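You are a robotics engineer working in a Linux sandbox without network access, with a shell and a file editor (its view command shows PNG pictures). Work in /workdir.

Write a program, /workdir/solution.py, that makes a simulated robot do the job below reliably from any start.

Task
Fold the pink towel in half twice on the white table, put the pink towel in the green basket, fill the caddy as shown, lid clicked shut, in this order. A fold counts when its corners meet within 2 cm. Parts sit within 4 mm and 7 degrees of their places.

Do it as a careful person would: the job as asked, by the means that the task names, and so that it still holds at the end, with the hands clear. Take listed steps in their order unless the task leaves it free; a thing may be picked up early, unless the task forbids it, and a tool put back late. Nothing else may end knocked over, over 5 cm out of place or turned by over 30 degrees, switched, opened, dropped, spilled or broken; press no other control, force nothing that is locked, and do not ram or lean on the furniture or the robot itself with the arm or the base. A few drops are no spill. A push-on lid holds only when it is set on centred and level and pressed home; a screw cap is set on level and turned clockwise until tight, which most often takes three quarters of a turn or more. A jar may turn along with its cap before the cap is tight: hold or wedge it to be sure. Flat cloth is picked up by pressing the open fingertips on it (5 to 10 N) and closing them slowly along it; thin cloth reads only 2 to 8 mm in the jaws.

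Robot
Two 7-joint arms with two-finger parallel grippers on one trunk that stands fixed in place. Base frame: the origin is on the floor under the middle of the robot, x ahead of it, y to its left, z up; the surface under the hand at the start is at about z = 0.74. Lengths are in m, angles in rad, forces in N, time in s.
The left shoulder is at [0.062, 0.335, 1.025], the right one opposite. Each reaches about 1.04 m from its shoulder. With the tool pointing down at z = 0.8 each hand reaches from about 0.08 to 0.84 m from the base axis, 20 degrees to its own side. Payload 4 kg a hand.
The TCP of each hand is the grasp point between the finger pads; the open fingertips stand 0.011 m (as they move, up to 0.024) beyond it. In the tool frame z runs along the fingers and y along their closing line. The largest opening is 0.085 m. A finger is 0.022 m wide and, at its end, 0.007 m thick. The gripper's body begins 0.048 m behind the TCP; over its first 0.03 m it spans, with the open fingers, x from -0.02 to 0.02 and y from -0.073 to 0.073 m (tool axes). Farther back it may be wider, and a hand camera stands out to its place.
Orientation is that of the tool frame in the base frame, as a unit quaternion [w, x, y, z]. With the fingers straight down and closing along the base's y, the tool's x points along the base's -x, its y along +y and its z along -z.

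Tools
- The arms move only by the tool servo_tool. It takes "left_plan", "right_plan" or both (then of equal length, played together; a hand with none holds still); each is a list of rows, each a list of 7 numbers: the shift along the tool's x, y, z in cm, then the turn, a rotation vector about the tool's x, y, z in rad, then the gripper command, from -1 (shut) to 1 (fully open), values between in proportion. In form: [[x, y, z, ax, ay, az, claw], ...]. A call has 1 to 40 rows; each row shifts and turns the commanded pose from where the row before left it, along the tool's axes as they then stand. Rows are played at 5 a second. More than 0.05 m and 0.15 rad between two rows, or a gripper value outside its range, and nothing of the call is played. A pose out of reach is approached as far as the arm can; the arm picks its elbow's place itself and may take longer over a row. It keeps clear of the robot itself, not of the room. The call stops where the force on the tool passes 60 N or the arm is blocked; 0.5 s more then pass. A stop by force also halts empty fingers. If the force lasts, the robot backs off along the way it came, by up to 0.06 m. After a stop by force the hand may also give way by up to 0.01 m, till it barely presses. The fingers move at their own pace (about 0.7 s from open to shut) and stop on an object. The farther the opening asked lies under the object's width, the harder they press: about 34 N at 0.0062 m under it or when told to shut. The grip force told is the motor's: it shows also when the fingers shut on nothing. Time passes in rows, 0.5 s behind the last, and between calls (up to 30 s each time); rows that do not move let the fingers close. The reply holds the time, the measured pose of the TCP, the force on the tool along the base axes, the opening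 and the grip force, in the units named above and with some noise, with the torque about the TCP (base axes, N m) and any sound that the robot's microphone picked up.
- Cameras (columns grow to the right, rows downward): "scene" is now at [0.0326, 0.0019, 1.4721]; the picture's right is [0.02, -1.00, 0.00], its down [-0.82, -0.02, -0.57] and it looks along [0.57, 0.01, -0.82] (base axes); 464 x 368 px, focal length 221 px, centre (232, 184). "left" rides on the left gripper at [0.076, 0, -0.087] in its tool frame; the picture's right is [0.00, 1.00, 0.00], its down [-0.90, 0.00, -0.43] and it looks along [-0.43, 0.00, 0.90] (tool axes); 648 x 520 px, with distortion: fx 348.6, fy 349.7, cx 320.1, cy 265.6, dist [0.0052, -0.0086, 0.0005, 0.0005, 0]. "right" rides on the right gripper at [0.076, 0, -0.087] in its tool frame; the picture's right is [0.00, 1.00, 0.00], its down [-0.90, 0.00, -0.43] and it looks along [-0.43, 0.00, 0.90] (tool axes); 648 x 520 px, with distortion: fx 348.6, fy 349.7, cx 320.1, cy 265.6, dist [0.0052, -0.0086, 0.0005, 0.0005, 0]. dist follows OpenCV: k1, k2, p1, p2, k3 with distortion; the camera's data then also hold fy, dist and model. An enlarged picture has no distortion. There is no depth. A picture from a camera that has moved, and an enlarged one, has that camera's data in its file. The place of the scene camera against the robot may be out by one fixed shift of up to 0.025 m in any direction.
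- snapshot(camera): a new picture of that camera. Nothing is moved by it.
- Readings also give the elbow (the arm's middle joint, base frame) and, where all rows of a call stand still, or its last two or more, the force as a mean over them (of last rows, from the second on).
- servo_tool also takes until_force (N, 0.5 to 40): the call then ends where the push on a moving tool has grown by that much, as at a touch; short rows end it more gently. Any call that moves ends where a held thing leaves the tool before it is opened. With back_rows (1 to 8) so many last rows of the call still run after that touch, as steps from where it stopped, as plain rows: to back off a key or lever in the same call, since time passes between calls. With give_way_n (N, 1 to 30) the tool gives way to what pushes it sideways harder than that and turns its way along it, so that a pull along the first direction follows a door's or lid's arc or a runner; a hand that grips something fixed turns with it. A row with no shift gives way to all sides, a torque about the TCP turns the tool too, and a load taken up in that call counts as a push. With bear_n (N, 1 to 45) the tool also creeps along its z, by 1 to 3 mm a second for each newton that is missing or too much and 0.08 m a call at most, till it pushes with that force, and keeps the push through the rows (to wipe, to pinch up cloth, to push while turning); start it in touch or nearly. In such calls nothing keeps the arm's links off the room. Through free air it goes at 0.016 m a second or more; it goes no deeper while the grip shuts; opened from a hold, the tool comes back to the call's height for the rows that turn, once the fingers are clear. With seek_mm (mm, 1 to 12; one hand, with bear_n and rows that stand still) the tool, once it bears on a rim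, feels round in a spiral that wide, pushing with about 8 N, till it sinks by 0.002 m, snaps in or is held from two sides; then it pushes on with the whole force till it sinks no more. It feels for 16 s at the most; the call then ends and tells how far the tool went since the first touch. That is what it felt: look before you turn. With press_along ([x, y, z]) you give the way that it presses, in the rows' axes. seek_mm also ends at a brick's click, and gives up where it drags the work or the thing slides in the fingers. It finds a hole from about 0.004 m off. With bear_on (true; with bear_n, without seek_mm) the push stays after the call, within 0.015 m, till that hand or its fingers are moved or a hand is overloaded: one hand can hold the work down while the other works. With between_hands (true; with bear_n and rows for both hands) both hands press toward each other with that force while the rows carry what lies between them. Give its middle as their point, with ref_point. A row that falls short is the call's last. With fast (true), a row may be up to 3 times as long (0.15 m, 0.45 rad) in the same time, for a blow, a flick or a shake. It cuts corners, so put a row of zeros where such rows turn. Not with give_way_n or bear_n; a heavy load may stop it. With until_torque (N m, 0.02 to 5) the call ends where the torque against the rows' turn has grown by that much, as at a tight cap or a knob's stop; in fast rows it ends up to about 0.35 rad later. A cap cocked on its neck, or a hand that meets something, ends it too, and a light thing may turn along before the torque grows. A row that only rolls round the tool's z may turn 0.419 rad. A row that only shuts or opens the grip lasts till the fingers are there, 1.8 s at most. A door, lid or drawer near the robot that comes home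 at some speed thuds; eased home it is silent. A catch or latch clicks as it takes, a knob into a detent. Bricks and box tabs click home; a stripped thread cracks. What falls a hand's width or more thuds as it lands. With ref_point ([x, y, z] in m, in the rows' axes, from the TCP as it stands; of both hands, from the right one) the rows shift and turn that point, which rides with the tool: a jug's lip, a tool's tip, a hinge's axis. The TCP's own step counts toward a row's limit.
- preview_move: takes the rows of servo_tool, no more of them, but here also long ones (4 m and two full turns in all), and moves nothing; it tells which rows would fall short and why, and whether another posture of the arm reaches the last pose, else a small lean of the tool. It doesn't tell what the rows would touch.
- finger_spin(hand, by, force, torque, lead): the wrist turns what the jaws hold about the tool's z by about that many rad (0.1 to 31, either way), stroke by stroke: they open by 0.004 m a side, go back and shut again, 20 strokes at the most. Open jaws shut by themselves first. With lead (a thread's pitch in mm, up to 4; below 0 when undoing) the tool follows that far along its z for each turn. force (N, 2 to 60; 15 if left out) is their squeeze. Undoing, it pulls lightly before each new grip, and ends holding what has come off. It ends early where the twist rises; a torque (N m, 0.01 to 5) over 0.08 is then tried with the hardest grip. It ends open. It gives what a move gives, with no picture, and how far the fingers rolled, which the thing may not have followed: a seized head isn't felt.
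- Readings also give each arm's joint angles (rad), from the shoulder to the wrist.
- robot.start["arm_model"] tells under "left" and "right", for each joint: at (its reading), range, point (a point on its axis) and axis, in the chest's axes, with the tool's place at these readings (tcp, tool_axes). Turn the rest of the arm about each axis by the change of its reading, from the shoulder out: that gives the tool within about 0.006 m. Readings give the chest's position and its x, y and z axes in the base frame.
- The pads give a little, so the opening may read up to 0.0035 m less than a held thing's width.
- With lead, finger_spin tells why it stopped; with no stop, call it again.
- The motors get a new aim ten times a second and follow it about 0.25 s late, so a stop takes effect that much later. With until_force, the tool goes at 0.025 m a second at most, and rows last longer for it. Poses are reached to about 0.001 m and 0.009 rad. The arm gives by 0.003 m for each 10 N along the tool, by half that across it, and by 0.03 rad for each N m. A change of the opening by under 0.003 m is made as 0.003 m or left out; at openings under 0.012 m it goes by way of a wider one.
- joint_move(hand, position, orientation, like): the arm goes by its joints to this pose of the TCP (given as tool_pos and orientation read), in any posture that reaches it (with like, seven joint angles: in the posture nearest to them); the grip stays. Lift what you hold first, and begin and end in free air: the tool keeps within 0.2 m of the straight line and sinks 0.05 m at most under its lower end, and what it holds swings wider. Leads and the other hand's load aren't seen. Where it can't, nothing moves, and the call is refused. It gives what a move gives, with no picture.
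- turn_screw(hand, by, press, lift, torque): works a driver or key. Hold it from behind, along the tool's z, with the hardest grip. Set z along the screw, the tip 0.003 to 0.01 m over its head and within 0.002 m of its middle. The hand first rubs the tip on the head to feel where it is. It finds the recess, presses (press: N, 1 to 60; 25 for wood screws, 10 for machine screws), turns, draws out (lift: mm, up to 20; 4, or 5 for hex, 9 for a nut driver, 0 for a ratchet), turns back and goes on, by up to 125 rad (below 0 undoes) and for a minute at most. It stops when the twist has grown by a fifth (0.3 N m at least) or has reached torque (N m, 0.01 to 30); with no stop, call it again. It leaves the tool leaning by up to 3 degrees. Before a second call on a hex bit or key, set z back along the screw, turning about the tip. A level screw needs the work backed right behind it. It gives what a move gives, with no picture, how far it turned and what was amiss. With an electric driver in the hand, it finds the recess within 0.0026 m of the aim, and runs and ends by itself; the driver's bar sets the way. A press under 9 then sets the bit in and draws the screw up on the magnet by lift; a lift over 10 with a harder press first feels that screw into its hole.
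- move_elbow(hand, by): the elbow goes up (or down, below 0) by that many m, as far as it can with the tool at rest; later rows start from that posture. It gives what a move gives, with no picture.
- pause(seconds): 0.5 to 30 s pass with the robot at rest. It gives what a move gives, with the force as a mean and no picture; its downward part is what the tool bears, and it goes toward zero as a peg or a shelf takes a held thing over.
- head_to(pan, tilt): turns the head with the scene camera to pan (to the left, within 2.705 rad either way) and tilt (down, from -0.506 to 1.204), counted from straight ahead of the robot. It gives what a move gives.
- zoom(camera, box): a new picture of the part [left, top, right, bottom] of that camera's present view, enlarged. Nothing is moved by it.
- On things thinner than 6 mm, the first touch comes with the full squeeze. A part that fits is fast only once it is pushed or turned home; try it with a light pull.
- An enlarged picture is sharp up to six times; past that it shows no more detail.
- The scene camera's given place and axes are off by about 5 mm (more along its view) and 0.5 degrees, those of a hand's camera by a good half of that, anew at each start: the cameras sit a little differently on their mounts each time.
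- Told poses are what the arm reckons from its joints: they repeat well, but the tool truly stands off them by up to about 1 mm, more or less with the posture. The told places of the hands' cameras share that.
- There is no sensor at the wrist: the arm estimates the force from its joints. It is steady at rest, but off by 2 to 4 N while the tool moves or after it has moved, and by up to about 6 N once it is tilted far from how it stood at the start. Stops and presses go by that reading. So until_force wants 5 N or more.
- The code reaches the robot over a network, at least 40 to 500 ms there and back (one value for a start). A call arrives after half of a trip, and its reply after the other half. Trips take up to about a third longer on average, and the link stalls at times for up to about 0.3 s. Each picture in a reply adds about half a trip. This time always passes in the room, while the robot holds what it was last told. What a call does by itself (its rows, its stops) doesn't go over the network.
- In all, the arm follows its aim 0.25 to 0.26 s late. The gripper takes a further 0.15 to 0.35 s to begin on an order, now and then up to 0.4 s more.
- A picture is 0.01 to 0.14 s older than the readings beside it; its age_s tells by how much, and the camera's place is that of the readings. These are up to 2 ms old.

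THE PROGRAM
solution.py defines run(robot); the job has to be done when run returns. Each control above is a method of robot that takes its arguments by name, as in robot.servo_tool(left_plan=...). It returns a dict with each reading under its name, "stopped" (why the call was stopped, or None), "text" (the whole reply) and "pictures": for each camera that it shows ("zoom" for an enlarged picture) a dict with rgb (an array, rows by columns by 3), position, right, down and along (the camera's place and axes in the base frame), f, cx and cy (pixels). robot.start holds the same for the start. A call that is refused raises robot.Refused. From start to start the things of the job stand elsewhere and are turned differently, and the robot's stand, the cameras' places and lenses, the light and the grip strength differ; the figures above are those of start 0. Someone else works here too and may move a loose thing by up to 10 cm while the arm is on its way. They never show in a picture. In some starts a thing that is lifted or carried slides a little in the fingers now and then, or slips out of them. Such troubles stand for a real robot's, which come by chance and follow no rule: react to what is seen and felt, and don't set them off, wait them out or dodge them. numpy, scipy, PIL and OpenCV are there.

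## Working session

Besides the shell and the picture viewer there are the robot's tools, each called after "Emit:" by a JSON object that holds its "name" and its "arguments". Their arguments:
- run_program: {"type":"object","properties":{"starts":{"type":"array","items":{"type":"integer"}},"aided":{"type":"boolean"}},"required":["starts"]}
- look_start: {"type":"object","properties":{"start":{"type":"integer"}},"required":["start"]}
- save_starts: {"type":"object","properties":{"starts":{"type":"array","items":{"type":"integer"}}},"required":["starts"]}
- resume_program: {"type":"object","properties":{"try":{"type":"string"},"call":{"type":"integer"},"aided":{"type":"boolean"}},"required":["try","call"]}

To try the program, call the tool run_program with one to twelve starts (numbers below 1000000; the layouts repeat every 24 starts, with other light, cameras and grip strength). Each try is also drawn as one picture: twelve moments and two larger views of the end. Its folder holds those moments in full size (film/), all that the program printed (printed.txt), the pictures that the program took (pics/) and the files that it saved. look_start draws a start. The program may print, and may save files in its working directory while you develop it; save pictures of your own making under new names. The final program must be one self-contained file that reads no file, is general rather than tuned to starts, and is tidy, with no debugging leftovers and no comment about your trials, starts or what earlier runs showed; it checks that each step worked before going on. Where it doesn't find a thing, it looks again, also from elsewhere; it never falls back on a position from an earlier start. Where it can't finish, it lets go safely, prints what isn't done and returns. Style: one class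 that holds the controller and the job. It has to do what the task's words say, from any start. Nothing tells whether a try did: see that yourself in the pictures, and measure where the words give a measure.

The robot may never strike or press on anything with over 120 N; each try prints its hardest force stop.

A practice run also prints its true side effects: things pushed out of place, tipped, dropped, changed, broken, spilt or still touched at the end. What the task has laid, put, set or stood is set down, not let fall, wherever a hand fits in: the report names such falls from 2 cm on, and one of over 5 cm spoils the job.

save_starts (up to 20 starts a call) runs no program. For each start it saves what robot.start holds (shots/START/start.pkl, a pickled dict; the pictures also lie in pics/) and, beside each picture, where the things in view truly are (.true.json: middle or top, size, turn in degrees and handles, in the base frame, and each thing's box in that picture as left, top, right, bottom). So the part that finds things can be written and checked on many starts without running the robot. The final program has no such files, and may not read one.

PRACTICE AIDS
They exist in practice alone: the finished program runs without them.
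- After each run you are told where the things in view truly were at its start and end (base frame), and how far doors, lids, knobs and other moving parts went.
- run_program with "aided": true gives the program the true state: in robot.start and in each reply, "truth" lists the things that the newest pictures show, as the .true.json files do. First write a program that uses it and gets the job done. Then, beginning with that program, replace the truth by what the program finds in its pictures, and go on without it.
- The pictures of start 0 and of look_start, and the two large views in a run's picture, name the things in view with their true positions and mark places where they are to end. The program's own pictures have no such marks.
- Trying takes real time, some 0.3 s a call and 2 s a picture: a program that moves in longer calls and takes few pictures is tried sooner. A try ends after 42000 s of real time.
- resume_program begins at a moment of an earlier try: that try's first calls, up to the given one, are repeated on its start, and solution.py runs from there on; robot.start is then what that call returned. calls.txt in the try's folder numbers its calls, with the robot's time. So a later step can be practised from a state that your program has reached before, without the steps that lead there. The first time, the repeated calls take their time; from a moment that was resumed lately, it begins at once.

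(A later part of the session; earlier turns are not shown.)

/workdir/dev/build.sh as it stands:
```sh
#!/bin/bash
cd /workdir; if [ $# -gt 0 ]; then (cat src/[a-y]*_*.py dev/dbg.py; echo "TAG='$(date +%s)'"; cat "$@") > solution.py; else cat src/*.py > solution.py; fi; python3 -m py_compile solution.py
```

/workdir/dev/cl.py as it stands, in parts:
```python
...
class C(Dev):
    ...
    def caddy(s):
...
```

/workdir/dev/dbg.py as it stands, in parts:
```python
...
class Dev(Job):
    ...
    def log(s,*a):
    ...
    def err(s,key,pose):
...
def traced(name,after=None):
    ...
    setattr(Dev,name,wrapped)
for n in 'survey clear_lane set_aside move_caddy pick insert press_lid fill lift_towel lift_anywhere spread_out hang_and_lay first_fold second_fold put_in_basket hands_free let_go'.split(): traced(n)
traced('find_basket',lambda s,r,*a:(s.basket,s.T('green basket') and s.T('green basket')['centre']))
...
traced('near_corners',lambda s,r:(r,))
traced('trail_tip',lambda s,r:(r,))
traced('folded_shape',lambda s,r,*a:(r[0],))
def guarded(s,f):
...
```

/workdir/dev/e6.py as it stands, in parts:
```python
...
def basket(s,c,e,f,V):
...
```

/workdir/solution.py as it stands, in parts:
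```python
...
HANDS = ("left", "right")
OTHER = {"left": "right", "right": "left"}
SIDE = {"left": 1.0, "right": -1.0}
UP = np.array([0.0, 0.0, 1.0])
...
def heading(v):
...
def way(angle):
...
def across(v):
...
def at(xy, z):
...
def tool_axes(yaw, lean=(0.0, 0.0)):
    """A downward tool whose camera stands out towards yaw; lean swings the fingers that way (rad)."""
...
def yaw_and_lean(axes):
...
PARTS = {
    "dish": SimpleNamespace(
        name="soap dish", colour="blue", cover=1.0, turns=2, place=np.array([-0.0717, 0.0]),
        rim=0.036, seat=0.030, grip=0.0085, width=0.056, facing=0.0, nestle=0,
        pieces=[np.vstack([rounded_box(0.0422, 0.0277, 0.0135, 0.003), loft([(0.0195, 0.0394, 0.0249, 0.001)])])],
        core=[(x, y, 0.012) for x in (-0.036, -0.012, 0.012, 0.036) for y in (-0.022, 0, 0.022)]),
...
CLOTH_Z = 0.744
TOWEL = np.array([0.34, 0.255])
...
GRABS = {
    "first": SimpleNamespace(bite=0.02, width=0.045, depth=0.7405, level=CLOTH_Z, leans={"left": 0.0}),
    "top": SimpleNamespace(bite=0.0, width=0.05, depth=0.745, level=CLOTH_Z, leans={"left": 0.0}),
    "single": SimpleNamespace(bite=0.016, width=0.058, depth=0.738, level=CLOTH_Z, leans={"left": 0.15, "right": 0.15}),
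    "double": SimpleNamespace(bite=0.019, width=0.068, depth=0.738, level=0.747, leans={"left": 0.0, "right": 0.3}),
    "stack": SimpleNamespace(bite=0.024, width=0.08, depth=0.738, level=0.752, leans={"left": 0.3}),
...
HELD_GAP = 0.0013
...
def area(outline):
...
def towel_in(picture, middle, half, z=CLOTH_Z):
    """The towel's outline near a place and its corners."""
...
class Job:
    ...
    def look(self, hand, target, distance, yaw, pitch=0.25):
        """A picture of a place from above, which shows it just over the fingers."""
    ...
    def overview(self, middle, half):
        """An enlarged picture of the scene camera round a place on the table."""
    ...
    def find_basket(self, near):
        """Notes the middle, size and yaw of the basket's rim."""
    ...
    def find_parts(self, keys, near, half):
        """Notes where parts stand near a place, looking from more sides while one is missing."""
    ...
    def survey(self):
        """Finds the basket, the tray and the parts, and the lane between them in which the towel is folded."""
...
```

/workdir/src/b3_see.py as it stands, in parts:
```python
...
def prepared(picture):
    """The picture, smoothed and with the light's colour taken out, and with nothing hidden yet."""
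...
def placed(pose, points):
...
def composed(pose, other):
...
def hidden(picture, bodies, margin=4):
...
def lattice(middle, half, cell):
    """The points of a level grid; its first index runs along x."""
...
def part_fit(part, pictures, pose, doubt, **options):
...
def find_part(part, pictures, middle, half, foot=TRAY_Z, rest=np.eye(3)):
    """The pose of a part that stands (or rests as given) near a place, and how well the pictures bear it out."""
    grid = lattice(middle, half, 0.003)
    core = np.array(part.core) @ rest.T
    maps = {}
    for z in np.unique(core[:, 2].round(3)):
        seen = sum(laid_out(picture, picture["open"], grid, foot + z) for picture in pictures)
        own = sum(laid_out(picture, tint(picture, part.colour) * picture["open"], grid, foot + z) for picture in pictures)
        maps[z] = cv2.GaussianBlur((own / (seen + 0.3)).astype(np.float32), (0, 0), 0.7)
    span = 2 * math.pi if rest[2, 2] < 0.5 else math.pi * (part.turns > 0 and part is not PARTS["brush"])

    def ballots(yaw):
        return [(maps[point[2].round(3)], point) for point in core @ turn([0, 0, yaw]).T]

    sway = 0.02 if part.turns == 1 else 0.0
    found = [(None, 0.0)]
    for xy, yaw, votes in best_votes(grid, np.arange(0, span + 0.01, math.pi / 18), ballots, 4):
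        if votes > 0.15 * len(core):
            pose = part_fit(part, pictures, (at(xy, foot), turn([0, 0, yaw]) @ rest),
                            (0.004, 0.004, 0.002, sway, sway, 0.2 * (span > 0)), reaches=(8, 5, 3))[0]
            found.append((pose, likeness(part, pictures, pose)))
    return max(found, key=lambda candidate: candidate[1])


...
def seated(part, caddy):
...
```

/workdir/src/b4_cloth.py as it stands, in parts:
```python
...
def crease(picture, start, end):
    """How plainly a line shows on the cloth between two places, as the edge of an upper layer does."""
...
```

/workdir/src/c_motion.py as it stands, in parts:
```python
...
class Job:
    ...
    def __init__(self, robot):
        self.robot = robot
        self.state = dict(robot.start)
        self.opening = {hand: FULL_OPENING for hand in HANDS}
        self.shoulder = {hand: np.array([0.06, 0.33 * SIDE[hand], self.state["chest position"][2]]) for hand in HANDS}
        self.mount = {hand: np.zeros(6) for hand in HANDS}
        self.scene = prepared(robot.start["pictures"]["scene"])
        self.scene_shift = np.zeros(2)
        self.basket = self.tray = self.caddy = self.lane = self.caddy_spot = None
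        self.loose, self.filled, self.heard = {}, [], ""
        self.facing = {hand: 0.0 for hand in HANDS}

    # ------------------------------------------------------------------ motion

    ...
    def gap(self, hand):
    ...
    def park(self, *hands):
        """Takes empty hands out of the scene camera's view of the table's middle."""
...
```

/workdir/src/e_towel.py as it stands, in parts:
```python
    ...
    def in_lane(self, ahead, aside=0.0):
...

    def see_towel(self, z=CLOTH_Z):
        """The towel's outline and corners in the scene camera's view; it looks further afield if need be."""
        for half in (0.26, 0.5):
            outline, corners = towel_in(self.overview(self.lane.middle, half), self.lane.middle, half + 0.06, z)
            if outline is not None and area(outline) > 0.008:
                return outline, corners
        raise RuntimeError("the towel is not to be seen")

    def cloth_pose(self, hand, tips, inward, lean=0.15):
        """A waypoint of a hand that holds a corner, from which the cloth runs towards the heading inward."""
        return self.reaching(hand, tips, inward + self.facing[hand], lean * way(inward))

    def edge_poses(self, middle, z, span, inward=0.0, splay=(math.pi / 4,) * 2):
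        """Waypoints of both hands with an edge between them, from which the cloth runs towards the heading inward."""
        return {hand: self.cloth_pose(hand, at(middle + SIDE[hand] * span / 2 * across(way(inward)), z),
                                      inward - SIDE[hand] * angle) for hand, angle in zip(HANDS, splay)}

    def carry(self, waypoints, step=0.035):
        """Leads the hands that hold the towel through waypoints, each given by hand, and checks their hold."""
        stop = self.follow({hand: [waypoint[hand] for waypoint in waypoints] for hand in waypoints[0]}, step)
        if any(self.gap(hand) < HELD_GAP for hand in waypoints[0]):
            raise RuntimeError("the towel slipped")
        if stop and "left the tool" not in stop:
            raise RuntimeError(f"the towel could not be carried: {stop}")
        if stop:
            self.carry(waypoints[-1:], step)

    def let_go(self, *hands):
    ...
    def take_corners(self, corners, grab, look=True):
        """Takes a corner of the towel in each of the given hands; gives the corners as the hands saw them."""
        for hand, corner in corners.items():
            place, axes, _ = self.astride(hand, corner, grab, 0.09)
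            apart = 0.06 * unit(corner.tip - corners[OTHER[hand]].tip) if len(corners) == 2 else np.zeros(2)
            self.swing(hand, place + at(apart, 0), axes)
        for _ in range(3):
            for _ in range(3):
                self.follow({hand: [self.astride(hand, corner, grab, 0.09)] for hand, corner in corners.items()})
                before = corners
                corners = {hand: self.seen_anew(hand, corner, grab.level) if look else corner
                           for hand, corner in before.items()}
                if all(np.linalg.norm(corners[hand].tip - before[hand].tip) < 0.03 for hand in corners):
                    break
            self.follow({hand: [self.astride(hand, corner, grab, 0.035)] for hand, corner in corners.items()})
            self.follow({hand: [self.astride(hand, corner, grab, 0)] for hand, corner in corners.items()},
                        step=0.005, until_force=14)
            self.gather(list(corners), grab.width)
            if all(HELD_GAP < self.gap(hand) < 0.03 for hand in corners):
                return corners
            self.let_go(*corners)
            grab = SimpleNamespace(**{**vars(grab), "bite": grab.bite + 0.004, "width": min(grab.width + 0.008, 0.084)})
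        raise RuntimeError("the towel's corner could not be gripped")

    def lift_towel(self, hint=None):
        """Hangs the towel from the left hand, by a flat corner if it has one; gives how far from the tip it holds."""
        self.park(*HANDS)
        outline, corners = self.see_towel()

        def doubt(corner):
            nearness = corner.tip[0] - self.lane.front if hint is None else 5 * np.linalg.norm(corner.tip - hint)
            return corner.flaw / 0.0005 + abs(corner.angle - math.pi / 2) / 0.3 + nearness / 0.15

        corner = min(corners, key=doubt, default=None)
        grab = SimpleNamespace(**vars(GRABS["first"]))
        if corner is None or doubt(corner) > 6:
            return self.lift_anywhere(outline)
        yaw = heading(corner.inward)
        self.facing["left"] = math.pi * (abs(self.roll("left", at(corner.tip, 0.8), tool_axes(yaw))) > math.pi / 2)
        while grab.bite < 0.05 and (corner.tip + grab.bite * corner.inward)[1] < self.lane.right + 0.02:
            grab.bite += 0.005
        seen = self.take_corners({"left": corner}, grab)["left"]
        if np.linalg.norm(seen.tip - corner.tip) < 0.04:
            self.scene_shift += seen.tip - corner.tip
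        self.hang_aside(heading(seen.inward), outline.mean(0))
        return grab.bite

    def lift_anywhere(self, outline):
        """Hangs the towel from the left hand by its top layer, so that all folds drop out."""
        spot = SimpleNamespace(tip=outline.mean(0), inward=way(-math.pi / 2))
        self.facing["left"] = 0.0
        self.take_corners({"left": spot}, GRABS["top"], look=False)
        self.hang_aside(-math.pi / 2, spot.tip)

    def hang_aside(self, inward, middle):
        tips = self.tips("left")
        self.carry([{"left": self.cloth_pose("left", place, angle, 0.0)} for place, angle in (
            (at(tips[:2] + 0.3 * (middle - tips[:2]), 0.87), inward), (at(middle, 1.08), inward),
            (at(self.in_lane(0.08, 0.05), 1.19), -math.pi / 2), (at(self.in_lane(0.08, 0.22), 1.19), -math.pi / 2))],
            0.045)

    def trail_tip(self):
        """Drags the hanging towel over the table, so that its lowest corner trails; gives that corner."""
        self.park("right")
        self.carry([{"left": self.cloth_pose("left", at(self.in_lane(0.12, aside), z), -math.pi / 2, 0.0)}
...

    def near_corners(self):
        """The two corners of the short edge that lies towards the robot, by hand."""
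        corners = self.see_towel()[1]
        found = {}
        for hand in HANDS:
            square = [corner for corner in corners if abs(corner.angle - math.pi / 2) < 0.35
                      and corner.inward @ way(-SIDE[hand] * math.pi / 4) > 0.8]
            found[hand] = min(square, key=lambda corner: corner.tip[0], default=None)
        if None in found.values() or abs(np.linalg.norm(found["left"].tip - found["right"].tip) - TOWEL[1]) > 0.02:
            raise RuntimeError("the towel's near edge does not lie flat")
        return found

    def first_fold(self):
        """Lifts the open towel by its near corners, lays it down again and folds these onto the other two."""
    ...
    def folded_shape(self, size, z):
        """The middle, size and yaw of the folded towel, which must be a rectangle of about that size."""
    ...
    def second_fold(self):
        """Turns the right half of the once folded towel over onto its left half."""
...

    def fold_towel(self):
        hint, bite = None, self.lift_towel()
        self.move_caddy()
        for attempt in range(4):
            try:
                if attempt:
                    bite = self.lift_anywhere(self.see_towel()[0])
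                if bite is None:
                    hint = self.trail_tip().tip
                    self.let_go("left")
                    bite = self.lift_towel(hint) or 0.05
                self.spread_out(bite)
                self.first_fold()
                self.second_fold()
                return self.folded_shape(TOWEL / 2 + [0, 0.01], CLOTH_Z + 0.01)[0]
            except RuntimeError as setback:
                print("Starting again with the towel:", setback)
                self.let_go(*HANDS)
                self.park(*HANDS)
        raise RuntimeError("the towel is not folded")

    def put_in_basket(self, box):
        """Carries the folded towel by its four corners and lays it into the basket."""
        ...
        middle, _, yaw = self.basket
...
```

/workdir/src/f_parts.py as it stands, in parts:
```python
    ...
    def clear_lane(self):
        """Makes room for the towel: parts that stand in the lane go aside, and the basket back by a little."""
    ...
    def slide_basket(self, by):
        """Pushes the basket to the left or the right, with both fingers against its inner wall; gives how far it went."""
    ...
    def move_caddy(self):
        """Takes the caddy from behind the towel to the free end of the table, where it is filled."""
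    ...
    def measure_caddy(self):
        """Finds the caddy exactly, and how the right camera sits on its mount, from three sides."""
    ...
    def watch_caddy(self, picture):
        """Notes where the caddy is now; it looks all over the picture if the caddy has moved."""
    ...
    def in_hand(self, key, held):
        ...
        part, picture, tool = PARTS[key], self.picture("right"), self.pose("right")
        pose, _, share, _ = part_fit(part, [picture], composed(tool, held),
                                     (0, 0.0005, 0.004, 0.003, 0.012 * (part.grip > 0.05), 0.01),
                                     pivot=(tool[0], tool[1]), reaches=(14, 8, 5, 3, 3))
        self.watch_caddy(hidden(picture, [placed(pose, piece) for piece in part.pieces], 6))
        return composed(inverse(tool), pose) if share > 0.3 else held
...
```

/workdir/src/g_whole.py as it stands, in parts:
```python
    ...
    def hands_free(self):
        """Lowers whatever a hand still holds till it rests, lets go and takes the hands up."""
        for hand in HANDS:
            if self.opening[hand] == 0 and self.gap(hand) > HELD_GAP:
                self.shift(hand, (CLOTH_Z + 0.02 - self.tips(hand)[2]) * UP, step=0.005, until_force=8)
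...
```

```bash
cd /workdir && python3 - <<'EOF'
import re
p='src/e_towel.py'; s=open(p).read()
def rep(a,b,cnt=1):
    global s
    assert s.count(a)>=1,a
    s=s.replace(a,b)
def cut(start,end,new):
    global s
    i=s.index(start); j=s.index(end,i); s=s[:i]+new+s[j:]
cut('    def see_towel','    def cloth_pose','''    def see_towel(self, z=CLOTH_Z):
        """The towel's outline and corners in a new picture of the scene camera; it looks further afield if need be."""
        for half in (0.26, 0.5):
            self.view = self.overview(self.lane.middle, half)
            outline, corners = towel_in(self.view, self.lane.middle, half + 0.06, z)
            if outline is not None and area(outline) > 0.008:
                return outline, corners
        raise RuntimeError("the towel is not to be seen")

''')
cut('    def edge_poses','    def carry','''    def edge_poses(self, middle, z, span, inward=0.0, splay=math.pi / 4):
        """Waypoints of both hands with an edge between them, from which the cloth runs towards the heading inward."""
        return {hand: self.cloth_pose(hand, at(middle + SIDE[hand] * span / 2 * across(way(inward)), z),
                                      inward - SIDE[hand] * max(splay, 0.4 * self.facing[hand])) for hand in HANDS}

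    def holds(self, hand):
        return self.opening[hand] == 0 and self.gap(hand) > HELD_GAP

''')
rep('if any(self.gap(hand) < HELD_GAP for hand in waypoints[0]):','if not all(self.holds(hand) for hand in waypoints[0]):')
rep('''            if all(HELD_GAP < self.gap(hand) < 0.03 for hand in corners):
                return corners''','''            if all(HELD_GAP < self.gap(hand) < 0.03 for hand in corners):
                self.bite.update({hand: grab.bite for hand in corners})
                return corners''')
cut('    def lift_towel','    def near_corners','''    def lift_towel(self, hint=None):
        """Hangs the towel from the left hand, by its flattest corner near the robot or near a hinted place."""
        def doubt(corner):
            distance = corner.tip[0] if hint is None else 2 * np.linalg.norm(corner.tip - hint)
            return corner.flaw / 0.0008 + abs(corner.angle - math.pi / 2) / 0.3 + distance / 0.06

        for attempt in range(4):
            self.park(*HANDS)
            outline, corners = self.see_towel()
            try:
                if attempt == 3 or not corners:
                    return self.lift_anywhere(outline)
                corner, grab = min(corners, key=doubt), SimpleNamespace(**vars(GRABS["first"]))
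                roll = self.roll("left", at(corner.tip, 0.8), tool_axes(heading(corner.inward)))
                self.facing["left"] = math.pi * (abs(roll) > 2.55)
                while grab.bite < 0.05 and (corner.tip + grab.bite * corner.inward)[1] < self.lane.right + 0.02:
                    grab.bite += 0.005
                seen = self.take_corners({"left": corner}, grab)["left"]
                if np.linalg.norm(seen.tip - corner.tip) < 0.04:
                    self.scene_shift += seen.tip - corner.tip
                return self.hang_aside(outline.mean(0))
            except RuntimeError as setback:
                print("Trying again:", setback)
                self.hands_free()
        raise RuntimeError("the towel could not be lifted")

    def lift_anywhere(self, outline):
        """Hangs the towel from the left hand by its top layer, so that all folds drop out."""
        spot = SimpleNamespace(tip=outline.mean(0), inward=way(-math.pi / 2))
        self.facing["left"] = 0.0
        self.take_corners({"left": spot}, GRABS["top"], look=False)
        self.hang_aside(spot.tip)

    def hang_aside(self, middle):
        """Lifts the towel over its middle, and then out of the right hand's way."""
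        tips, inward = self.tips("left"), yaw_and_lean(self.pose("left")[1])[0] - self.facing["left"]
        self.carry([{"left": self.cloth_pose("left", place, angle, 0.0)} for place, angle in (
            (at(tips[:2] + 0.3 * (middle - tips[:2]), max(tips[2], 0.87)), inward), (at(middle, 1.08), inward),
            (at(self.in_lane(0.08, 0.05), 1.19), -math.pi / 2), (at(self.in_lane(0.08, 0.22), 1.19), -math.pi / 2))],
            0.045)

    def trail(self, *path):
        """Drags the hanging towel to the left over the table; gives its outline and its corners from right to left."""
        self.park("right")
        self.carry([{"left": self.cloth_pose("left", at(self.in_lane(0.12, aside), z), -math.pi / 2, 0.0)}
                    for aside, z in ((-0.11, 1.18), *path)], 0.04)
        outline, corners = self.see_towel()
        return outline, sorted(corners, key=lambda corner: corner.tip[1])

    def opposite_corner(self):
        """Lays out the corner opposite the one by which the towel hangs."""
        for _ in range(2):
            corners = self.trail((-0.11, 1.145), (0.0, 1.1), (0.25, 0.93))[1]
            lengths = [np.linalg.norm(at(corner.tip, CLOTH_Z) - self.tips("left")) + self.bite["left"]
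                       for corner in corners if corner.angle < 2.0 and corner.tip[1] < self.lane.middle[1] + 0.1]
            if lengths and lengths[0] > max([0.36] + [length + 0.03 for length in lengths[1:]]):
                return corners[0]
            self.hang_aside(self.in_lane(0.12, 0.1))
        raise RuntimeError("the towel's opposite corner does not lie free")

    def hang_anew(self, same_corner):
        """After a setback, hangs the towel from the left hand again: by what that holds, or by another corner."""
        self.let_go("right")
        self.park("right")
        if self.holds("left"):
            self.hang_aside(self.in_lane(0.12))
            if same_corner:
                return
        else:
            self.let_go("left")
            self.park("left")
            self.lift_anywhere(self.see_towel()[0])
        outline = self.trail((-0.13, 1.11), (0.17, 0.8))[0]
        self.let_go("left")
        self.lift_towel(outline[np.argmin(outline[:, 1])])

    def spread_out(self):
        """From the towel hanging by one corner, by way of a triangle, to the towel lying open."""
        self.facing["right"] = 0.0
        self.take_corners({"right": self.opposite_corner()}, GRABS["single"])
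        span = np.linalg.norm(TOWEL) - sum(self.bite.values()) - 0.004
        self.carry([self.edge_poses(self.in_lane(ahead, span / 2 - 0.15), z, share * span, splay=math.pi / 2)
                    for ahead, z, share in ((0.11, 0.88, 0.82), (0.08, 0.99, 0.9), (-0.01, 0.975, 1), (0.01, 0.94, 1),
                                            (0.24, 0.8, 1), (0.26, 0.79, 1))])
        hand, corner = self.upper_corner()
        self.let_go(hand)
        self.facing[hand] = 0.0
        self.take_corners({hand: corner}, GRABS["single"])
        span = TOWEL[1] - 0.72 * sum(self.bite.values()) - 0.008
        self.hang_and_lay(span)
        self.near_corners()
        self.carry([self.edge_poses(self.in_lane(0.3), 0.79, span)])
        self.let_go(*HANDS)

    def upper_corner(self):
        """The free corner of the triangle's upper flap, and the hand at the end of its long edge."""
        found = []
        for corner, hand in itertools.product(self.see_towel()[1], HANDS):
            edge = self.tips(hand)[:2] - corner.tip
            lengths = [np.linalg.norm(self.tips(end)[:2] - corner.tip) + self.bite[end] for end in (hand, OTHER[hand])]
            if np.abs(lengths - TOWEL + 0.015).sum() < 0.07:
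                found.append((crease(self.view, corner.tip + 0.35 * edge, corner.tip + 0.65 * edge), hand, corner))
        if not found:
            raise RuntimeError("the towel did not open into a triangle")
        return max(found, key=lambda candidate: candidate[0])[1:]

    def hang_and_lay(self, span):
        """Lifts the towel by the short edge between the hands and lays it down, away from the robot."""
        left, right = (self.tips(hand)[:2] for hand in HANDS)
        middle, inward = (left + right) / 2, heading(left - right) - math.pi / 2
        start = min(np.linalg.norm(left - right), span)
        self.carry([self.edge_poses(middle + 0.02 * way(inward), 0.83, start, inward),
                    self.edge_poses((middle + self.in_lane(0.15)) / 2, 0.96, start, inward / 2)]
                   + [self.edge_poses(self.in_lane(ahead), z, span)
                      for ahead, z in ((0.12, 1.11), (-0.03, 1.11), (-0.02, 1.07), (0.285, 0.835))])

''')
cut('    def fold_towel','    def put_in_basket','''    def fold_towel(self):
        self.lift_towel()
        self.move_caddy()
        for attempt in range(7):
            try:
                if attempt:
                    self.hang_anew(same_corner=attempt % 2 == 1)
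                self.spread_out()
                self.first_fold()
                self.second_fold()
                return self.folded_shape(TOWEL / 2 + [0, 0.01], CLOTH_Z + 0.01)[0]
            except RuntimeError as setback:
                print("Starting again with the towel:", setback)
        raise RuntimeError("the towel is not folded")

''')
open(p,'w').write(s)

p='src/c_motion.py'; s=open(p).read()
rep("self.scene = prepared(","self.scene = self.view = prepared(")
rep("        self.facing = {hand: 0.0 for hand in HANDS}\n","        self.facing = {hand: 0.0 for hand in HANDS}\n        self.bite = {hand: 0.0 for hand in HANDS}\n")
open(p,'w').write(s)

p='src/b3_see.py'; s=open(p).read()
rep('''    grid = lattice(middle, half, 0.003)
    core = np.array(part.core) @ rest.T
''','''    core = np.array(part.core) @ rest.T
    grid = lattice(middle, np.add(half, np.abs(core[:, :2]).max() + 0.01), 0.003)
''')
open(p,'w').write(s)

p='src/f_parts.py'; s=open(p).read()
cut('''        pose, _, share, _ = part_fit(part, [picture], composed(tool, held),''','''        self.watch_caddy(hidden(picture, [placed(pose, piece)''','''        for play in (0.0, 0.005):
            pose, _, share, _ = part_fit(part, [picture], composed(tool, held),
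                                         (play, 0.0005, 0.004, 0.003, 0.012 * (part.grip > 0.05), 0.01),
                                         pivot=tool, reaches=(14, 8, 5, 3, 3))
            if share > 0.5:
                break
''')
open(p,'w').write(s)

p='src/g_whole.py'; s=open(p).read()
rep("if self.opening[hand] == 0 and self.gap(hand) > HELD_GAP:","if self.holds(hand):")
open(p,'w').write(s)

p='dev/dbg.py'; s=open(p).read()
rep("traced('trail_tip',lambda s,r:(r,))","traced('trail',lambda s,r,*a:(r[1][:3],))\ntraced('upper_corner',lambda s,r:(r,))")
rep("lift_towel lift_anywhere","lift_towel lift_anywhere hang_anew")
open(p,'w').write(s)
EOF
cat > dev/h1.py <<'EOF'
FILL={1,5,8,13,19,20}
def run(robot):
    s=Dev(robot); s.log('layout',s.layout)
    def fill():
        s.survey(); s.clear_lane(); s.park('left'); s.move_caddy(); s.measure_caddy(); s.find_parts(PARTS, s.tray[0][:2], (0.2, 0.26))
        for key in PARTS: s.fill(key)
        s.look('right',s.caddy[0]+0.05*UP,0.35,0.0)
        for key in PARTS: s.log('FINAL',key,s.err(key,seated(PARTS[key],s.caddy)))
    def towel():
        n=[0]; again=s.hang_anew
        def limited(**k):
            n[0]+=1
            if n[0]>2: raise SystemError('enough')
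            return again(**k)
        s.hang_anew=limited
        s.survey(); slid=s.clear_lane(); s.put_in_basket(s.fold_towel())
        if slid>0.03: s.slide_basket(-slid)
        s.find_basket(s.basket[0])
    guarded(s,fill if s.layout in FILL else towel)
EOF
dev/build.sh dev/h1.py; python3 -m pyflakes solution.py 2>/dev/null | head; grep -n "in_hand\|seen \|still" runs/024_start19/log.txt | cut -c1-220 | head -30
```

```text
17:[19 45s r102]     seen caddy err[-2.6 0.7 0.4] yaw-0 tilt0.0/0
20:[23 50s r113]     seen caddy err[-2.4 0.6 0.4] yaw-0 tilt0.0/0
23:[26 54s r123]     still_there caddy True err[-2.4 0.6 0.4] yaw-0 tilt0.0/0
28:[39 86s r205]   seen caddy err[-1 3.6 0.8] yaw0 tilt0.0/0
37:[59 133s r307]     seen dish err[1 0.7 -0.2] yaw0 tilt0.0/0
39:[64 143s r327]     seen dish err[0.7 1 -0.2] yaw1 tilt0.0/0
41:[67 147s r337]     still_there dish True err[0.7 1 -0.2] yaw1 tilt0.0/0
44:[72 157s r367]    in_hand dish held [-0.0002 0.0008 0.0294]  gap 0.056 err[-0.7 0.2 0.1] yaw0 tilt0.3/0 | caddy err[-0.2 0.9 0] yaw0 tilt0.0/0 | foot 0.1534
45:[75 161s r377]    in_hand dish held [-0.0002 0.0007 0.0285]  gap 0.056 err[-0.4 -0.8 0.1] yaw-0 tilt0.3/0 | caddy err[-0.5 1.4 0] yaw0 tilt0.0/0 | foot 0.08639
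46:[78 164s r387]    in_hand dish held [-0.0002 0.0003 0.0285]  gap 0.056 err[-0.4 -0.5 0.4] yaw0 tilt0.2/0 | caddy err[-0.4 1.3 0] yaw0 tilt0.0/0 | foot 0.05163
48:[81 168s r399]    in_hand dish held [-0.0002 0.0003 0.0281]  gap 0.056 err[-0.4 -0.2 -0.2] yaw-0 tilt0.3/0 | caddy err[-0.4 1.5 0] yaw0 tilt0.0/0 | foot 0.0361
49:[83 170s r406]    in_hand dish held [-0.0002 0 0.0287]  gap 0.056 err[-0.3 -0.6 0.2] yaw0 tilt0.3/0 | caddy err[-0.3 1.4 0] yaw-0 tilt0.0/0 | foot 0.05243
51:[86 174s r418]    in_hand dish held [-0.0002 0.0004 0.0288]  gap 0.056 err[-0.8 -1 0.3] yaw0 tilt0.1/1 | caddy err[-0.5 1.5 0] yaw0 tilt0.0/0 | foot 0.03553
52:[88 176s r425]    in_hand dish held [-0.0002 0.0002 0.0289]  gap 0.056 err[0 -0.7 0] yaw0 tilt0.1/1 | caddy err[-0.4 1.3 0] yaw0 tilt0.0/0 | foot 0.0523
54:[91 180s r439]    in_hand dish held [-0.0002 -0 0.0288]  gap 0.056 err[-0.1 -0.2 -0] yaw-0 tilt0.1/0 | caddy err[-0.3 1.4 0] yaw0 tilt0.0/0 | foot 0.03021
59:[99 191s r464]     seen soap err[-0.4 0.6 0.5] yaw1 tilt0.0/0
61:[104 202s r487]     seen soap err[1.7 8.6 0.5] yaw1 tilt0.0/0
63:[107 206s r496]     still_there soap True err[1.7 8.6 0.5] yaw1 tilt0.0/0
66:[112 216s r523]    in_hand soap held [-0.0117 -0 0.0391] same gap 0.04 err[0.4 -9.8 0.7] yaw0 tilt0.1/0 | caddy err[-0.2 0.9 0] yaw0 tilt0.0/0 | foot 0.1532
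67:[115 219s r532]    in_hand soap held [-0.0117 -0 0.0391] same gap 0.04 err[0.2 -9.5 0.4] yaw0 tilt0.3/0 | caddy err[-0.4 1.1 0] yaw0 tilt0.0/0 | foot 0.0999
68:[118 222s r540]    in_hand soap held [-0.0117 -0 0.0391] same gap 0.04 err[-0.1 -9.1 -0.3] yaw-0 tilt0.2/0 | caddy err[-0.4 1.4 0] yaw0 tilt0.0/0 | foot 0.06517
70:[121 226s r553]    in_hand soap held [-0.0117 -0 0.0391] same gap 0.04 err[0.3 -9.2 -0.3] yaw0 tilt0.4/1 | caddy err[-0.3 1.2 0] yaw0 tilt0.0/0 | foot 0.04917
71:[123 228s r559]    in_hand soap held [-0.0117 -0 0.0391] same gap 0.04 err[-0.1 -8.4 -0.2] yaw0 tilt0.2/0 | caddy err[-0.5 1.3 0] yaw0 tilt0.0/0 | foot 0.06526
73:[126 232s r571]    in_hand soap held [-0.0117 -0 0.0391] same gap 0.04 err[-0.8 -9.1 -0.2] yaw-0 tilt0.2/0 | caddy err[-0.4 1.2 0] yaw0 tilt0.0/0 | foot 0.04934
74:[128 234s r578]    in_hand soap held [-0.0117 -0 0.0391] same gap 0.04 err[0.1 -8.7 0.5] yaw-0 tilt0.1/0 | caddy err[-0.5 1.3 0] yaw0 tilt0.0/0 | foot 0.06502
76:[131 238s r590]    in_hand soap held [-0.0117 -0 0.0391] same gap 0.04 err[-0 -9.1 -0.1] yaw0 tilt0.3/0 | caddy err[-0.3 1.1 0] yaw0 tilt0.0/0 | foot 0.04935
77:[133 240s r596]    in_hand soap held [-0.0117 -0 0.0391] same gap 0.04 err[-0.3 -8.8 0.4] yaw-0 tilt0.6/0 | caddy err[-0.5 1.2 0] yaw0 tilt0.0/0 | foot 0.06491
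79:[136 243s r609]    in_hand soap held [-0.0117 -0 0.0391] same gap 0.04 err[-0.6 -8.5 -0.4] yaw-0 tilt0.2/0 | caddy err[-0.4 1.4 0] yaw0 tilt0.0/0 | foot 0.04914
80:[138 245s r615]    in_hand soap held [-0.0117 -0 0.0391] same gap 0.04 err[-0.5 -8.6 -0.3] yaw0 tilt0.2/0 | caddy err[-0.6 1.2 0] yaw0 tilt0.0/0 | foot 0.0652
82:[141 250s r631]    in_hand soap held [-0.0117 -0 0.0391] same gap 0.04 err[0.1 -9.4 -0.3] yaw0 tilt0.5/1 | caddy err[-0.5 1.4 0] yaw0 tilt0.0/0 | foot 0.0492
```

Emit:
{"name": "run_program", "arguments": {"starts": [1,5,13,20,0,9,18,23], "aided": true}}

```text
start 1: the program ran to its end; ended at 532 s after 302 calls; force stops 0; side effects: none; picture: runs/026_start1/film.png
truly, at the start (base frame, m): pink towel middle [0.495, 0.018, 0.767], its own corners [[0.517, 0.057, 0.743], [0.428, 0.078, 0.743], [0.444, -0.128, 0.743], [0.584, 0.009, 0.8]], 38% lying open; white table top [0.73, -0.31, 0.74], turned -90.0 degrees; green basket top [0.479, 0.34, 0.744], turned -94.0 degrees; wash caddy middle [0.582, -0.064, 0.758], turned -56.0 degrees; blue soap dish middle [0.448, -0.282, 0.754], turned -103.0 degrees; yellow soap middle [0.423, -0.392, 0.757], turned -103.0 degrees; red tooth mug middle [0.645, -0.296, 0.788], turned 26.0 degrees; toothpaste tube middle [0.569, -0.382, 0.806], turned 164.0 degrees; wooden comb middle [0.568, -0.426, 0.819], turned -103.0 degrees; orange toothbrush middle [0.617, -0.453, 0.833], turned -103.0 degrees; soap dish lid middle [0.536, -0.302, 0.755], turned -103.0 degrees; grey toiletries tray middle [0.529, -0.356, 0.762], turned -103.0 degrees; green basket middle [0.479, 0.34, 0.76], turned -94.0 degrees
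truly, at the end (base frame, m): pink towel middle [0.421, 0.012, 0.76], its own corners [[0.507, -0.003, 0.761], [0.42, 0.073, 0.743], [0.488, -0.089, 0.743], [0.387, -0.012, 0.777]], 30% lying open; white table top [0.73, -0.31, 0.74], turned -90.0 degrees; green basket top [0.479, 0.34, 0.744], turned -94.0 degrees; wash caddy middle [0.436, -0.698, 0.758], turned -90.0 degrees; blue soap dish middle [0.437, -0.626, 0.78], turned 90.0 degrees; red tooth mug middle [0.436, -0.706, 0.79], turned -63.0 degrees; toothpaste tube middle [0.436, -0.763, 0.808], turned 89.0 degrees; wooden comb middle [0.458, -0.799, 0.821], turned -90.0 degrees; orange toothbrush middle [0.418, -0.802, 0.835], turned -90.0 degrees; soap dish lid middle [0.437, -0.626, 0.795], turned 90.0 degrees; green basket middle [0.479, 0.34, 0.76], turned -94.0 degrees

start 5: the program ran to its end; ended at 617 s after 316 calls; force stops 0; side effects: none; picture: runs/026_start5/film.png
truly, at the start (base frame, m): pink towel middle [0.417, -0.001, 0.76], its own corners [[0.45, 0.016, 0.743], [0.338, 0.068, 0.746], [0.362, -0.144, 0.743], [0.491, -0.063, 0.797]], 41% lying open; white table top [0.63, -0.26, 0.74], turned -90.0 degrees; green basket top [0.392, 0.378, 0.744], turned -89.0 degrees; wash caddy middle [0.557, 0.036, 0.758], turned -97.0 degrees; blue soap dish middle [0.344, -0.21, 0.754], turned -101.0 degrees; yellow soap middle [0.322, -0.321, 0.757], turned -101.0 degrees; red tooth mug middle [0.526, -0.246, 0.788], turned -101.0 degrees; toothpaste tube middle [0.421, -0.308, 0.806], turned -86.0 degrees; wooden comb middle [0.468, -0.351, 0.819], turned -101.0 degrees; orange toothbrush middle [0.518, -0.377, 0.833], turned -101.0 degrees; soap dish lid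 middle [0.433, -0.227, 0.755], turned -101.0 degrees; grey toiletries tray middle [0.427, -0.282, 0.762], turned -101.0 degrees; wash caddy leaflet middle [0.733, 0.007, 0.873], turned -92.0 degrees; green basket middle [0.392, 0.378, 0.76], turned -89.0 degrees
truly, at the end (base frame, m): pink towel middle [0.419, -0.001, 0.758], its own corners [[0.45, 0.016, 0.743], [0.338, 0.068, 0.746], [0.362, -0.144, 0.743], [0.557, -0.067, 0.745]], 45% lying open; white table top [0.63, -0.26, 0.74], turned -90.0 degrees; green basket top [0.392, 0.378, 0.744], turned -89.0 degrees; wash caddy middle [0.411, -0.619, 0.758], turned -90.0 degrees; blue soap dish middle [0.411, -0.547, 0.78], turned 90.0 degrees; red tooth mug middle [0.412, -0.629, 0.79], turned 101.0 degrees; toothpaste tube middle [0.412, -0.682, 0.808], turned -90.0 degrees; wooden comb middle [0.468, -0.351, 0.819], turned -101.0 degrees; orange toothbrush middle [0.518, -0.377, 0.833], turned -101.0 degrees; soap dish lid middle [0.411, -0.547, 0.795], turned 90.0 degrees; yellow t-shirt middle [0.593, -0.87, 0.772], its own corners (two of the hem, then the upper outer ends) [[0.514, -0.875, 0.741], [0.586, -0.867, 0.741], [0.643, -0.969, 0.741], [0.539, -0.794, 0.741]], the middle of its top edge [0.677, -0.893, 0.745], 20% lying open; green basket middle [0.392, 0.378, 0.76], turned -89.0 degrees; grey toiletries tray middle [0.427, -0.282, 0.762], turned -101.0 degrees
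Trying again: the toothpaste does not sit in its place
END RuntimeError('the toothpaste could not be gripped')

start 13: the program ran to its end; ended at 27 s after 10 calls; force stops 0; side effects: none; picture: runs/026_start13/film.png
truly, at the start (base frame, m): pink towel middle [0.516, 0.106, 0.757], its own corners [[0.563, 0.118, 0.743], [0.461, 0.211, 0.747], [0.444, -0.026, 0.743], [0.638, 0.015, 0.744]], 43% lying open; white table top [0.78, -0.21, 0.74], turned -90.0 degrees; green basket top [0.516, 0.428, 0.744], turned -83.0 degrees; wash caddy middle [0.703, 0.089, 0.758], turned 96.0 degrees; blue soap dish middle [0.489, -0.194, 0.754], turned -87.0 degrees; yellow soap middle [0.494, -0.306, 0.757], turned -87.0 degrees; red tooth mug middle [0.687, -0.166, 0.788], turned -19.0 degrees; toothpaste tube middle [0.637, -0.078, 0.802], turned -3.0 degrees; wooden comb middle [0.643, -0.301, 0.819], turned -87.0 degrees; orange toothbrush middle [0.697, -0.314, 0.833], turned -87.0 degrees; soap dish lid middle [0.579, -0.189, 0.755], turned -87.0 degrees; green basket middle [0.516, 0.428, 0.76], turned -83.0 degrees; grey toiletries tray middle [0.586, -0.244, 0.762], turned -87.0 degrees
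truly, at the end (base frame, m): pink towel middle [0.516, 0.106, 0.757], its own corners [[0.563, 0.118, 0.743], [0.461, 0.211, 0.747], [0.444, -0.026, 0.743], [0.638, 0.015, 0.744]], 43% lying open; white table top [0.78, -0.21, 0.74], turned -90.0 degrees; green basket top [0.516, 0.428, 0.744], turned -83.0 degrees; wash caddy middle [0.703, 0.089, 0.758], turned 96.0 degrees; blue soap dish middle [0.489, -0.194, 0.754], turned -87.0 degrees; yellow soap middle [0.494, -0.306, 0.757], turned -87.0 degrees; red tooth mug middle [0.687, -0.166, 0.788], turned -19.0 degrees; toothpaste tube middle [0.637, -0.078, 0.802], turned -3.0 degrees; wooden comb middle [0.643, -0.301, 0.819], turned -87.0 degrees; orange toothbrush middle [0.697, -0.314, 0.833], turned -87.0 degrees; soap dish lid middle [0.579, -0.189, 0.755], turned -87.0 degrees; green basket middle [0.516, 0.428, 0.76], turned -83.0 degrees; grey toiletries tray middle [0.586, -0.244, 0.762], turned -87.0 degrees
END RuntimeError('nothing blue is to be seen on the table')

start 20: the program ran to its end; ended at 663 s after 421 calls; force stops 0; side effects: toothbrush on the floor; picture: runs/026_start20/film.png
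truly, at the start (base frame, m): pink towel middle [0.47, 0.005, 0.76], its own corners [[0.494, 0.112, 0.743], [0.397, 0.062, 0.743], [0.414, -0.121, 0.743], [0.58, -0.093, 0.779]], 40% lying open; white table top [0.73, -0.31, 0.74], turned -90.0 degrees; green basket top [0.462, 0.342, 0.744], turned -91.0 degrees; wash caddy middle [0.582, 0.01, 0.758], turned 114.0 degrees; blue soap dish middle [0.426, -0.259, 0.754], turned -88.0 degrees; yellow soap middle [0.43, -0.372, 0.757], turned -88.0 degrees; red tooth mug middle [0.608, -0.283, 0.788], turned -92.0 degrees; toothpaste tube middle [0.51, -0.371, 0.806], turned -88.0 degrees; wooden comb middle [0.579, -0.368, 0.819], turned -88.0 degrees; orange toothbrush middle [0.633, -0.382, 0.833], turned -88.0 degrees; soap dish lid middle [0.516, -0.256, 0.755], turned -88.0 degrees; grey toiletries tray middle [0.523, -0.31, 0.762], turned -88.0 degrees; green basket middle [0.462, 0.342, 0.76], turned -91.0 degrees
truly, at the end (base frame, m): pink towel middle [0.473, 0.008, 0.756], its own corners [[0.499, 0.14, 0.743], [0.397, 0.063, 0.744], [0.414, -0.121, 0.743], [0.595, -0.085, 0.759]], 46% lying open; white table top [0.73, -0.31, 0.74], turned -90.0 degrees; green basket top [0.462, 0.342, 0.744], turned -91.0 degrees; wash caddy middle [0.422, -0.648, 0.758], turned -90.0 degrees; blue soap dish middle [0.423, -0.577, 0.78], turned 90.0 degrees; red tooth mug middle [0.422, -0.657, 0.79], turned 157.0 degrees; toothpaste tube middle [0.421, -0.713, 0.808], turned -90.0 degrees; wooden comb middle [0.436, -0.751, 0.821], turned -90.0 degrees; soap dish lid middle [0.423, -0.577, 0.795], turned 90.0 degrees; green basket middle [0.462, 0.342, 0.76], turned -91.0 degrees
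Trying again: the toothbrush does not sit in its place
Trying again: the toothbrush does not go in
END RuntimeError('the toothbrush could not be gripped')

start 0: the program ran to its end; ended at 623 s after 231 calls; force stops 1, the hardest at 60 N; side effects: towel basket was pushed out of place; towel basket is still touched; hand towel is still touched; picture: runs/026_start0/film.png
truly, at the start (base frame, m): pink towel middle [0.487, -0.048, 0.757], its own corners [[0.515, -0.036, 0.743], [0.418, 0.044, 0.744], [0.443, -0.177, 0.743], [0.621, -0.115, 0.744]], 42% lying open; white table top [0.73, -0.31, 0.74], turned -90.0 degrees; green basket top [0.473, 0.22, 0.744], turned -94.0 degrees; wash caddy middle [0.661, -0.01, 0.758], turned -83.0 degrees; blue soap dish middle [0.439, -0.246, 0.754], turned -102.0 degrees; yellow soap middle [0.416, -0.356, 0.757], turned -102.0 degrees; red tooth mug middle [0.657, -0.263, 0.788], turned 134.0 degrees; toothpaste tube middle [0.496, -0.453, 0.802], turned -17.0 degrees; wooden comb middle [0.559, -0.389, 0.819], turned -102.0 degrees; orange toothbrush middle [0.61, -0.415, 0.833], turned -102.0 degrees; soap dish lid middle [0.532, -0.256, 0.755], turned -96.0 degrees; grey toiletries tray middle [0.521, -0.319, 0.762], turned -102.0 degrees; green basket middle [0.473, 0.22, 0.76], turned -94.0 degrees; wash caddy leaflet middle [0.867, -0.018, 0.873], turned -95.0 degrees
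truly, at the end (base frame, m): pink towel middle [0.67, -0.037, 0.815], its own corners [[0.67, -0.134, 0.866], [0.585, -0.127, 0.746], [0.638, -0.127, 0.836], [0.647, 0.09, 0.827]], 21% lying open; white table top [0.73, -0.31, 0.74], turned -90.0 degrees; green basket top [0.535, -0.061, 0.815], turned -45.0 degrees; wash caddy middle [0.434, -0.66, 0.758], turned -91.0 degrees; blue soap dish middle [0.439, -0.246, 0.754], turned -102.0 degrees; yellow soap middle [0.416, -0.356, 0.757], turned -102.0 degrees; red tooth mug middle [0.584, -0.575, 0.784], turned 44.0 degrees; toothpaste tube middle [0.496, -0.453, 0.802], turned -17.0 degrees; wooden comb middle [0.558, -0.388, 0.819], turned -102.0 degrees; orange toothbrush middle [0.61, -0.415, 0.833], turned -102.0 degrees; soap dish lid middle [0.532, -0.256, 0.755], turned -96.0 degrees; green basket middle [0.533, -0.061, 0.83], turned -45.0 degrees; wash caddy leaflet middle [0.873, -0.03, 0.873], turned -96.0 degrees; grey toiletries tray middle [0.521, -0.319, 0.762], turned -102.0 degrees
Starting again with the towel: the fold is not even
Trying again: the towel's corner is gone
Trying again: the towel's corner is gone
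Trying again: the towel's corner is gone
Starting again with the towel: the towel's opposite corner does not lie free
Starting again with the towel: the towel's near edge does not lie flat
END SystemError('enough')

start 9: the program ran to its end; ended at 694 s after 285 calls; force stops 0; side effects: none; picture: runs/026_start9/film.png
truly, at the start (base frame, m): pink towel middle [0.523, -0.013, 0.76], its own corners [[0.555, -0.006, 0.743], [0.455, 0.068, 0.746], [0.465, -0.153, 0.743], [0.629, -0.038, 0.806]], 37% lying open; white table top [0.78, -0.31, 0.74], turned -90.0 degrees; green basket top [0.505, 0.333, 0.744], turned -86.0 degrees; wash caddy middle [0.641, -0.076, 0.758], turned -145.0 degrees; blue soap dish middle [0.481, -0.28, 0.754], turned -103.0 degrees; yellow soap middle [0.456, -0.39, 0.757], turned -103.0 degrees; red tooth mug middle [0.676, -0.297, 0.788], turned -130.0 degrees; toothpaste tube middle [0.674, -0.391, 0.806], turned -39.0 degrees; wooden comb middle [0.6, -0.425, 0.819], turned -103.0 degrees; orange toothbrush middle [0.649, -0.452, 0.833], turned -103.0 degrees; soap dish lid middle [0.578, -0.294, 0.755], turned 168.0 degrees; grey toiletries tray middle [0.561, -0.355, 0.762], turned -103.0 degrees; green basket middle [0.505, 0.333, 0.76], turned -86.0 degrees
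truly, at the end (base frame, m): pink towel middle [0.533, 0.113, 0.753], its own corners [[0.449, 0.201, 0.752], [0.45, 0.131, 0.749], [0.447, 0.13, 0.743], [0.449, 0.162, 0.747]], 32% lying open; white table top [0.78, -0.31, 0.74], turned -90.0 degrees; green basket top [0.505, 0.333, 0.744], turned -86.0 degrees; wash caddy middle [0.466, -0.698, 0.758], turned -90.0 degrees; blue soap dish middle [0.481, -0.28, 0.754], turned -103.0 degrees; yellow soap middle [0.456, -0.39, 0.757], turned -103.0 degrees; red tooth mug middle [0.676, -0.297, 0.788], turned -130.0 degrees; toothpaste tube middle [0.674, -0.391, 0.806], turned -39.0 degrees; wooden comb middle [0.6, -0.425, 0.819], turned -103.0 degrees; orange toothbrush middle [0.649, -0.452, 0.833], turned -103.0 degrees; soap dish lid middle [0.578, -0.294, 0.755], turned 168.0 degrees; green basket middle [0.505, 0.333, 0.76], turned -86.0 degrees; grey toiletries tray middle [0.561, -0.355, 0.762], turned -103.0 degrees
Starting again with the towel: the fold is not even
Starting again with the towel: the fold is not even
Starting again with the towel: the fold is not even
END SystemError('enough')

start 18: the program ran to its end; ended at 302 s after 118 calls; force stops 0; side effects: hand towel is still touched; picture: runs/026_start18/film.png
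truly, at the start (base frame, m): pink towel middle [0.543, 0.298, 0.765], its own corners [[0.577, 0.303, 0.743], [0.478, 0.378, 0.746], [0.502, 0.167, 0.743], [0.661, 0.222, 0.787]], 36% lying open; white table top [0.78, -0.01, 0.74], turned -90.0 degrees; green basket top [0.526, 0.603, 0.744], turned -88.0 degrees; wash caddy middle [0.624, 0.263, 0.758], turned -139.0 degrees; blue soap dish middle [0.459, 0.071, 0.754], turned -90.0 degrees; yellow soap middle [0.459, -0.042, 0.757], turned -90.0 degrees; red tooth mug middle [0.675, 0.056, 0.788], turned 46.0 degrees; toothpaste tube middle [0.522, -0.077, 0.806], turned 20.0 degrees; wooden comb middle [0.607, -0.044, 0.819], turned -90.0 degrees; orange toothbrush middle [0.661, -0.059, 0.833], turned -90.0 degrees; soap dish lid middle [0.549, 0.071, 0.755], turned -90.0 degrees; green basket middle [0.526, 0.603, 0.76], turned -88.0 degrees; grey toiletries tray middle [0.554, 0.016, 0.762], turned -90.0 degrees
truly, at the end (base frame, m): pink towel middle [0.492, 0.515, 1.031], its own corners [[0.522, 0.54, 1.083], [0.481, 0.564, 1.082], [0.488, 0.557, 0.864], [0.51, 0.485, 0.86]], 15% lying open; white table top [0.78, -0.01, 0.74], turned -90.0 degrees; green basket top [0.526, 0.603, 0.744], turned -88.0 degrees; wash caddy middle [0.485, -0.325, 0.758], turned -90.0 degrees; blue soap dish middle [0.459, 0.071, 0.754], turned -90.0 degrees; yellow soap middle [0.459, -0.042, 0.757], turned -90.0 degrees; red tooth mug middle [0.634, -0.244, 0.784], turned -67.0 degrees; toothpaste tube middle [0.522, -0.077, 0.806], turned 20.0 degrees; wooden comb middle [0.607, -0.044, 0.819], turned -90.0 degrees; orange toothbrush middle [0.661, -0.059, 0.833], turned -90.0 degrees; soap dish lid middle [0.549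, 0.071, 0.755], turned -90.0 degrees
Starting again with the towel: the towel's opposite corner does not lie free
Starting again with the towel: the towel's opposite corner does not lie free
Trying again: the towel slipped
Starting again with the towel: the towel's opposite corner does not lie free
END SystemError('enough')

start 23: the program ran to its end; ended at 405 s after 164 calls; force stops 0; side effects: towel basket was pushed out of place; towel basket is still touched; hand towel is still touched; picture: runs/026_start23/film.png
truly, at the start (base frame, m): pink towel middle [0.42, 0.147, 0.766], its own corners [[0.458, 0.153, 0.743], [0.354, 0.229, 0.746], [0.383, 0.005, 0.745], [0.547, 0.114, 0.799]], 35% lying open; white table top [0.63, -0.16, 0.74], turned -90.0 degrees; green basket top [0.386, 0.478, 0.744], turned -90.0 degrees; wash caddy middle [0.5, 0.143, 0.758], turned -109.0 degrees; blue soap dish middle [0.322, -0.098, 0.754], turned -85.0 degrees; yellow soap middle [0.332, -0.21, 0.757], turned -85.0 degrees; red tooth mug middle [0.51, -0.061, 0.788], turned -149.0 degrees; toothpaste tube middle [0.412, -0.205, 0.806], turned -85.0 degrees; wooden comb middle [0.48, -0.199, 0.819], turned -85.0 degrees; orange toothbrush middle [0.536, -0.209, 0.833], turned -85.0 degrees; soap dish lid middle [0.412, -0.09, 0.755], turned -85.0 degrees; grey toiletries tray middle [0.422, -0.144, 0.762], turned -85.0 degrees; green basket middle [0.386, 0.478, 0.76], turned -90.0 degrees; wash caddy leaflet middle [0.81, 0.07, 0.873], turned -73.0 degrees
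truly, at the end (base frame, m): pink towel middle [0.435, 0.153, 0.749], its own corners [[0.353, 0.285, 0.742], [0.358, 0.026, 0.743], [0.36, 0.036, 0.777], [0.395, 0.248, 0.793]], 49% lying open; white table top [0.63, -0.16, 0.74], turned -90.0 degrees; green basket top [0.438, 0.383, 0.75], turned -134.0 degrees; wash caddy middle [0.411, -0.484, 0.758], turned -91.0 degrees; blue soap dish middle [0.322, -0.098, 0.754], turned -85.0 degrees; yellow soap middle [0.332, -0.21, 0.757], turned -85.0 degrees; red tooth mug middle [0.56, -0.397, 0.784], turned 99.0 degrees; toothpaste tube middle [0.412, -0.205, 0.806], turned -85.0 degrees; wooden comb middle [0.48, -0.199, 0.819], turned -85.0 degrees; orange toothbrush middle [0.536, -0.209, 0.833], turned -85.0 degrees; soap dish lid middle [0.412, -0.09, 0.755], turned -85.0 degrees; green basket middle [0.437, 0.383, 0.766], turned -134.0 degrees; grey toiletries tray middle [0.422, -0.144, 0.762], turned -85.0 degrees; wash caddy leaflet middle [0.81, 0.07, 0.873], turned -73.0 degrees
Starting again with the towel: the towel's opposite corner does not lie free
Starting again with the towel: the towel's opposite corner does not lie free
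Starting again with the towel: the towel could not be carried: a hand fell short
END SystemError('enough')
```

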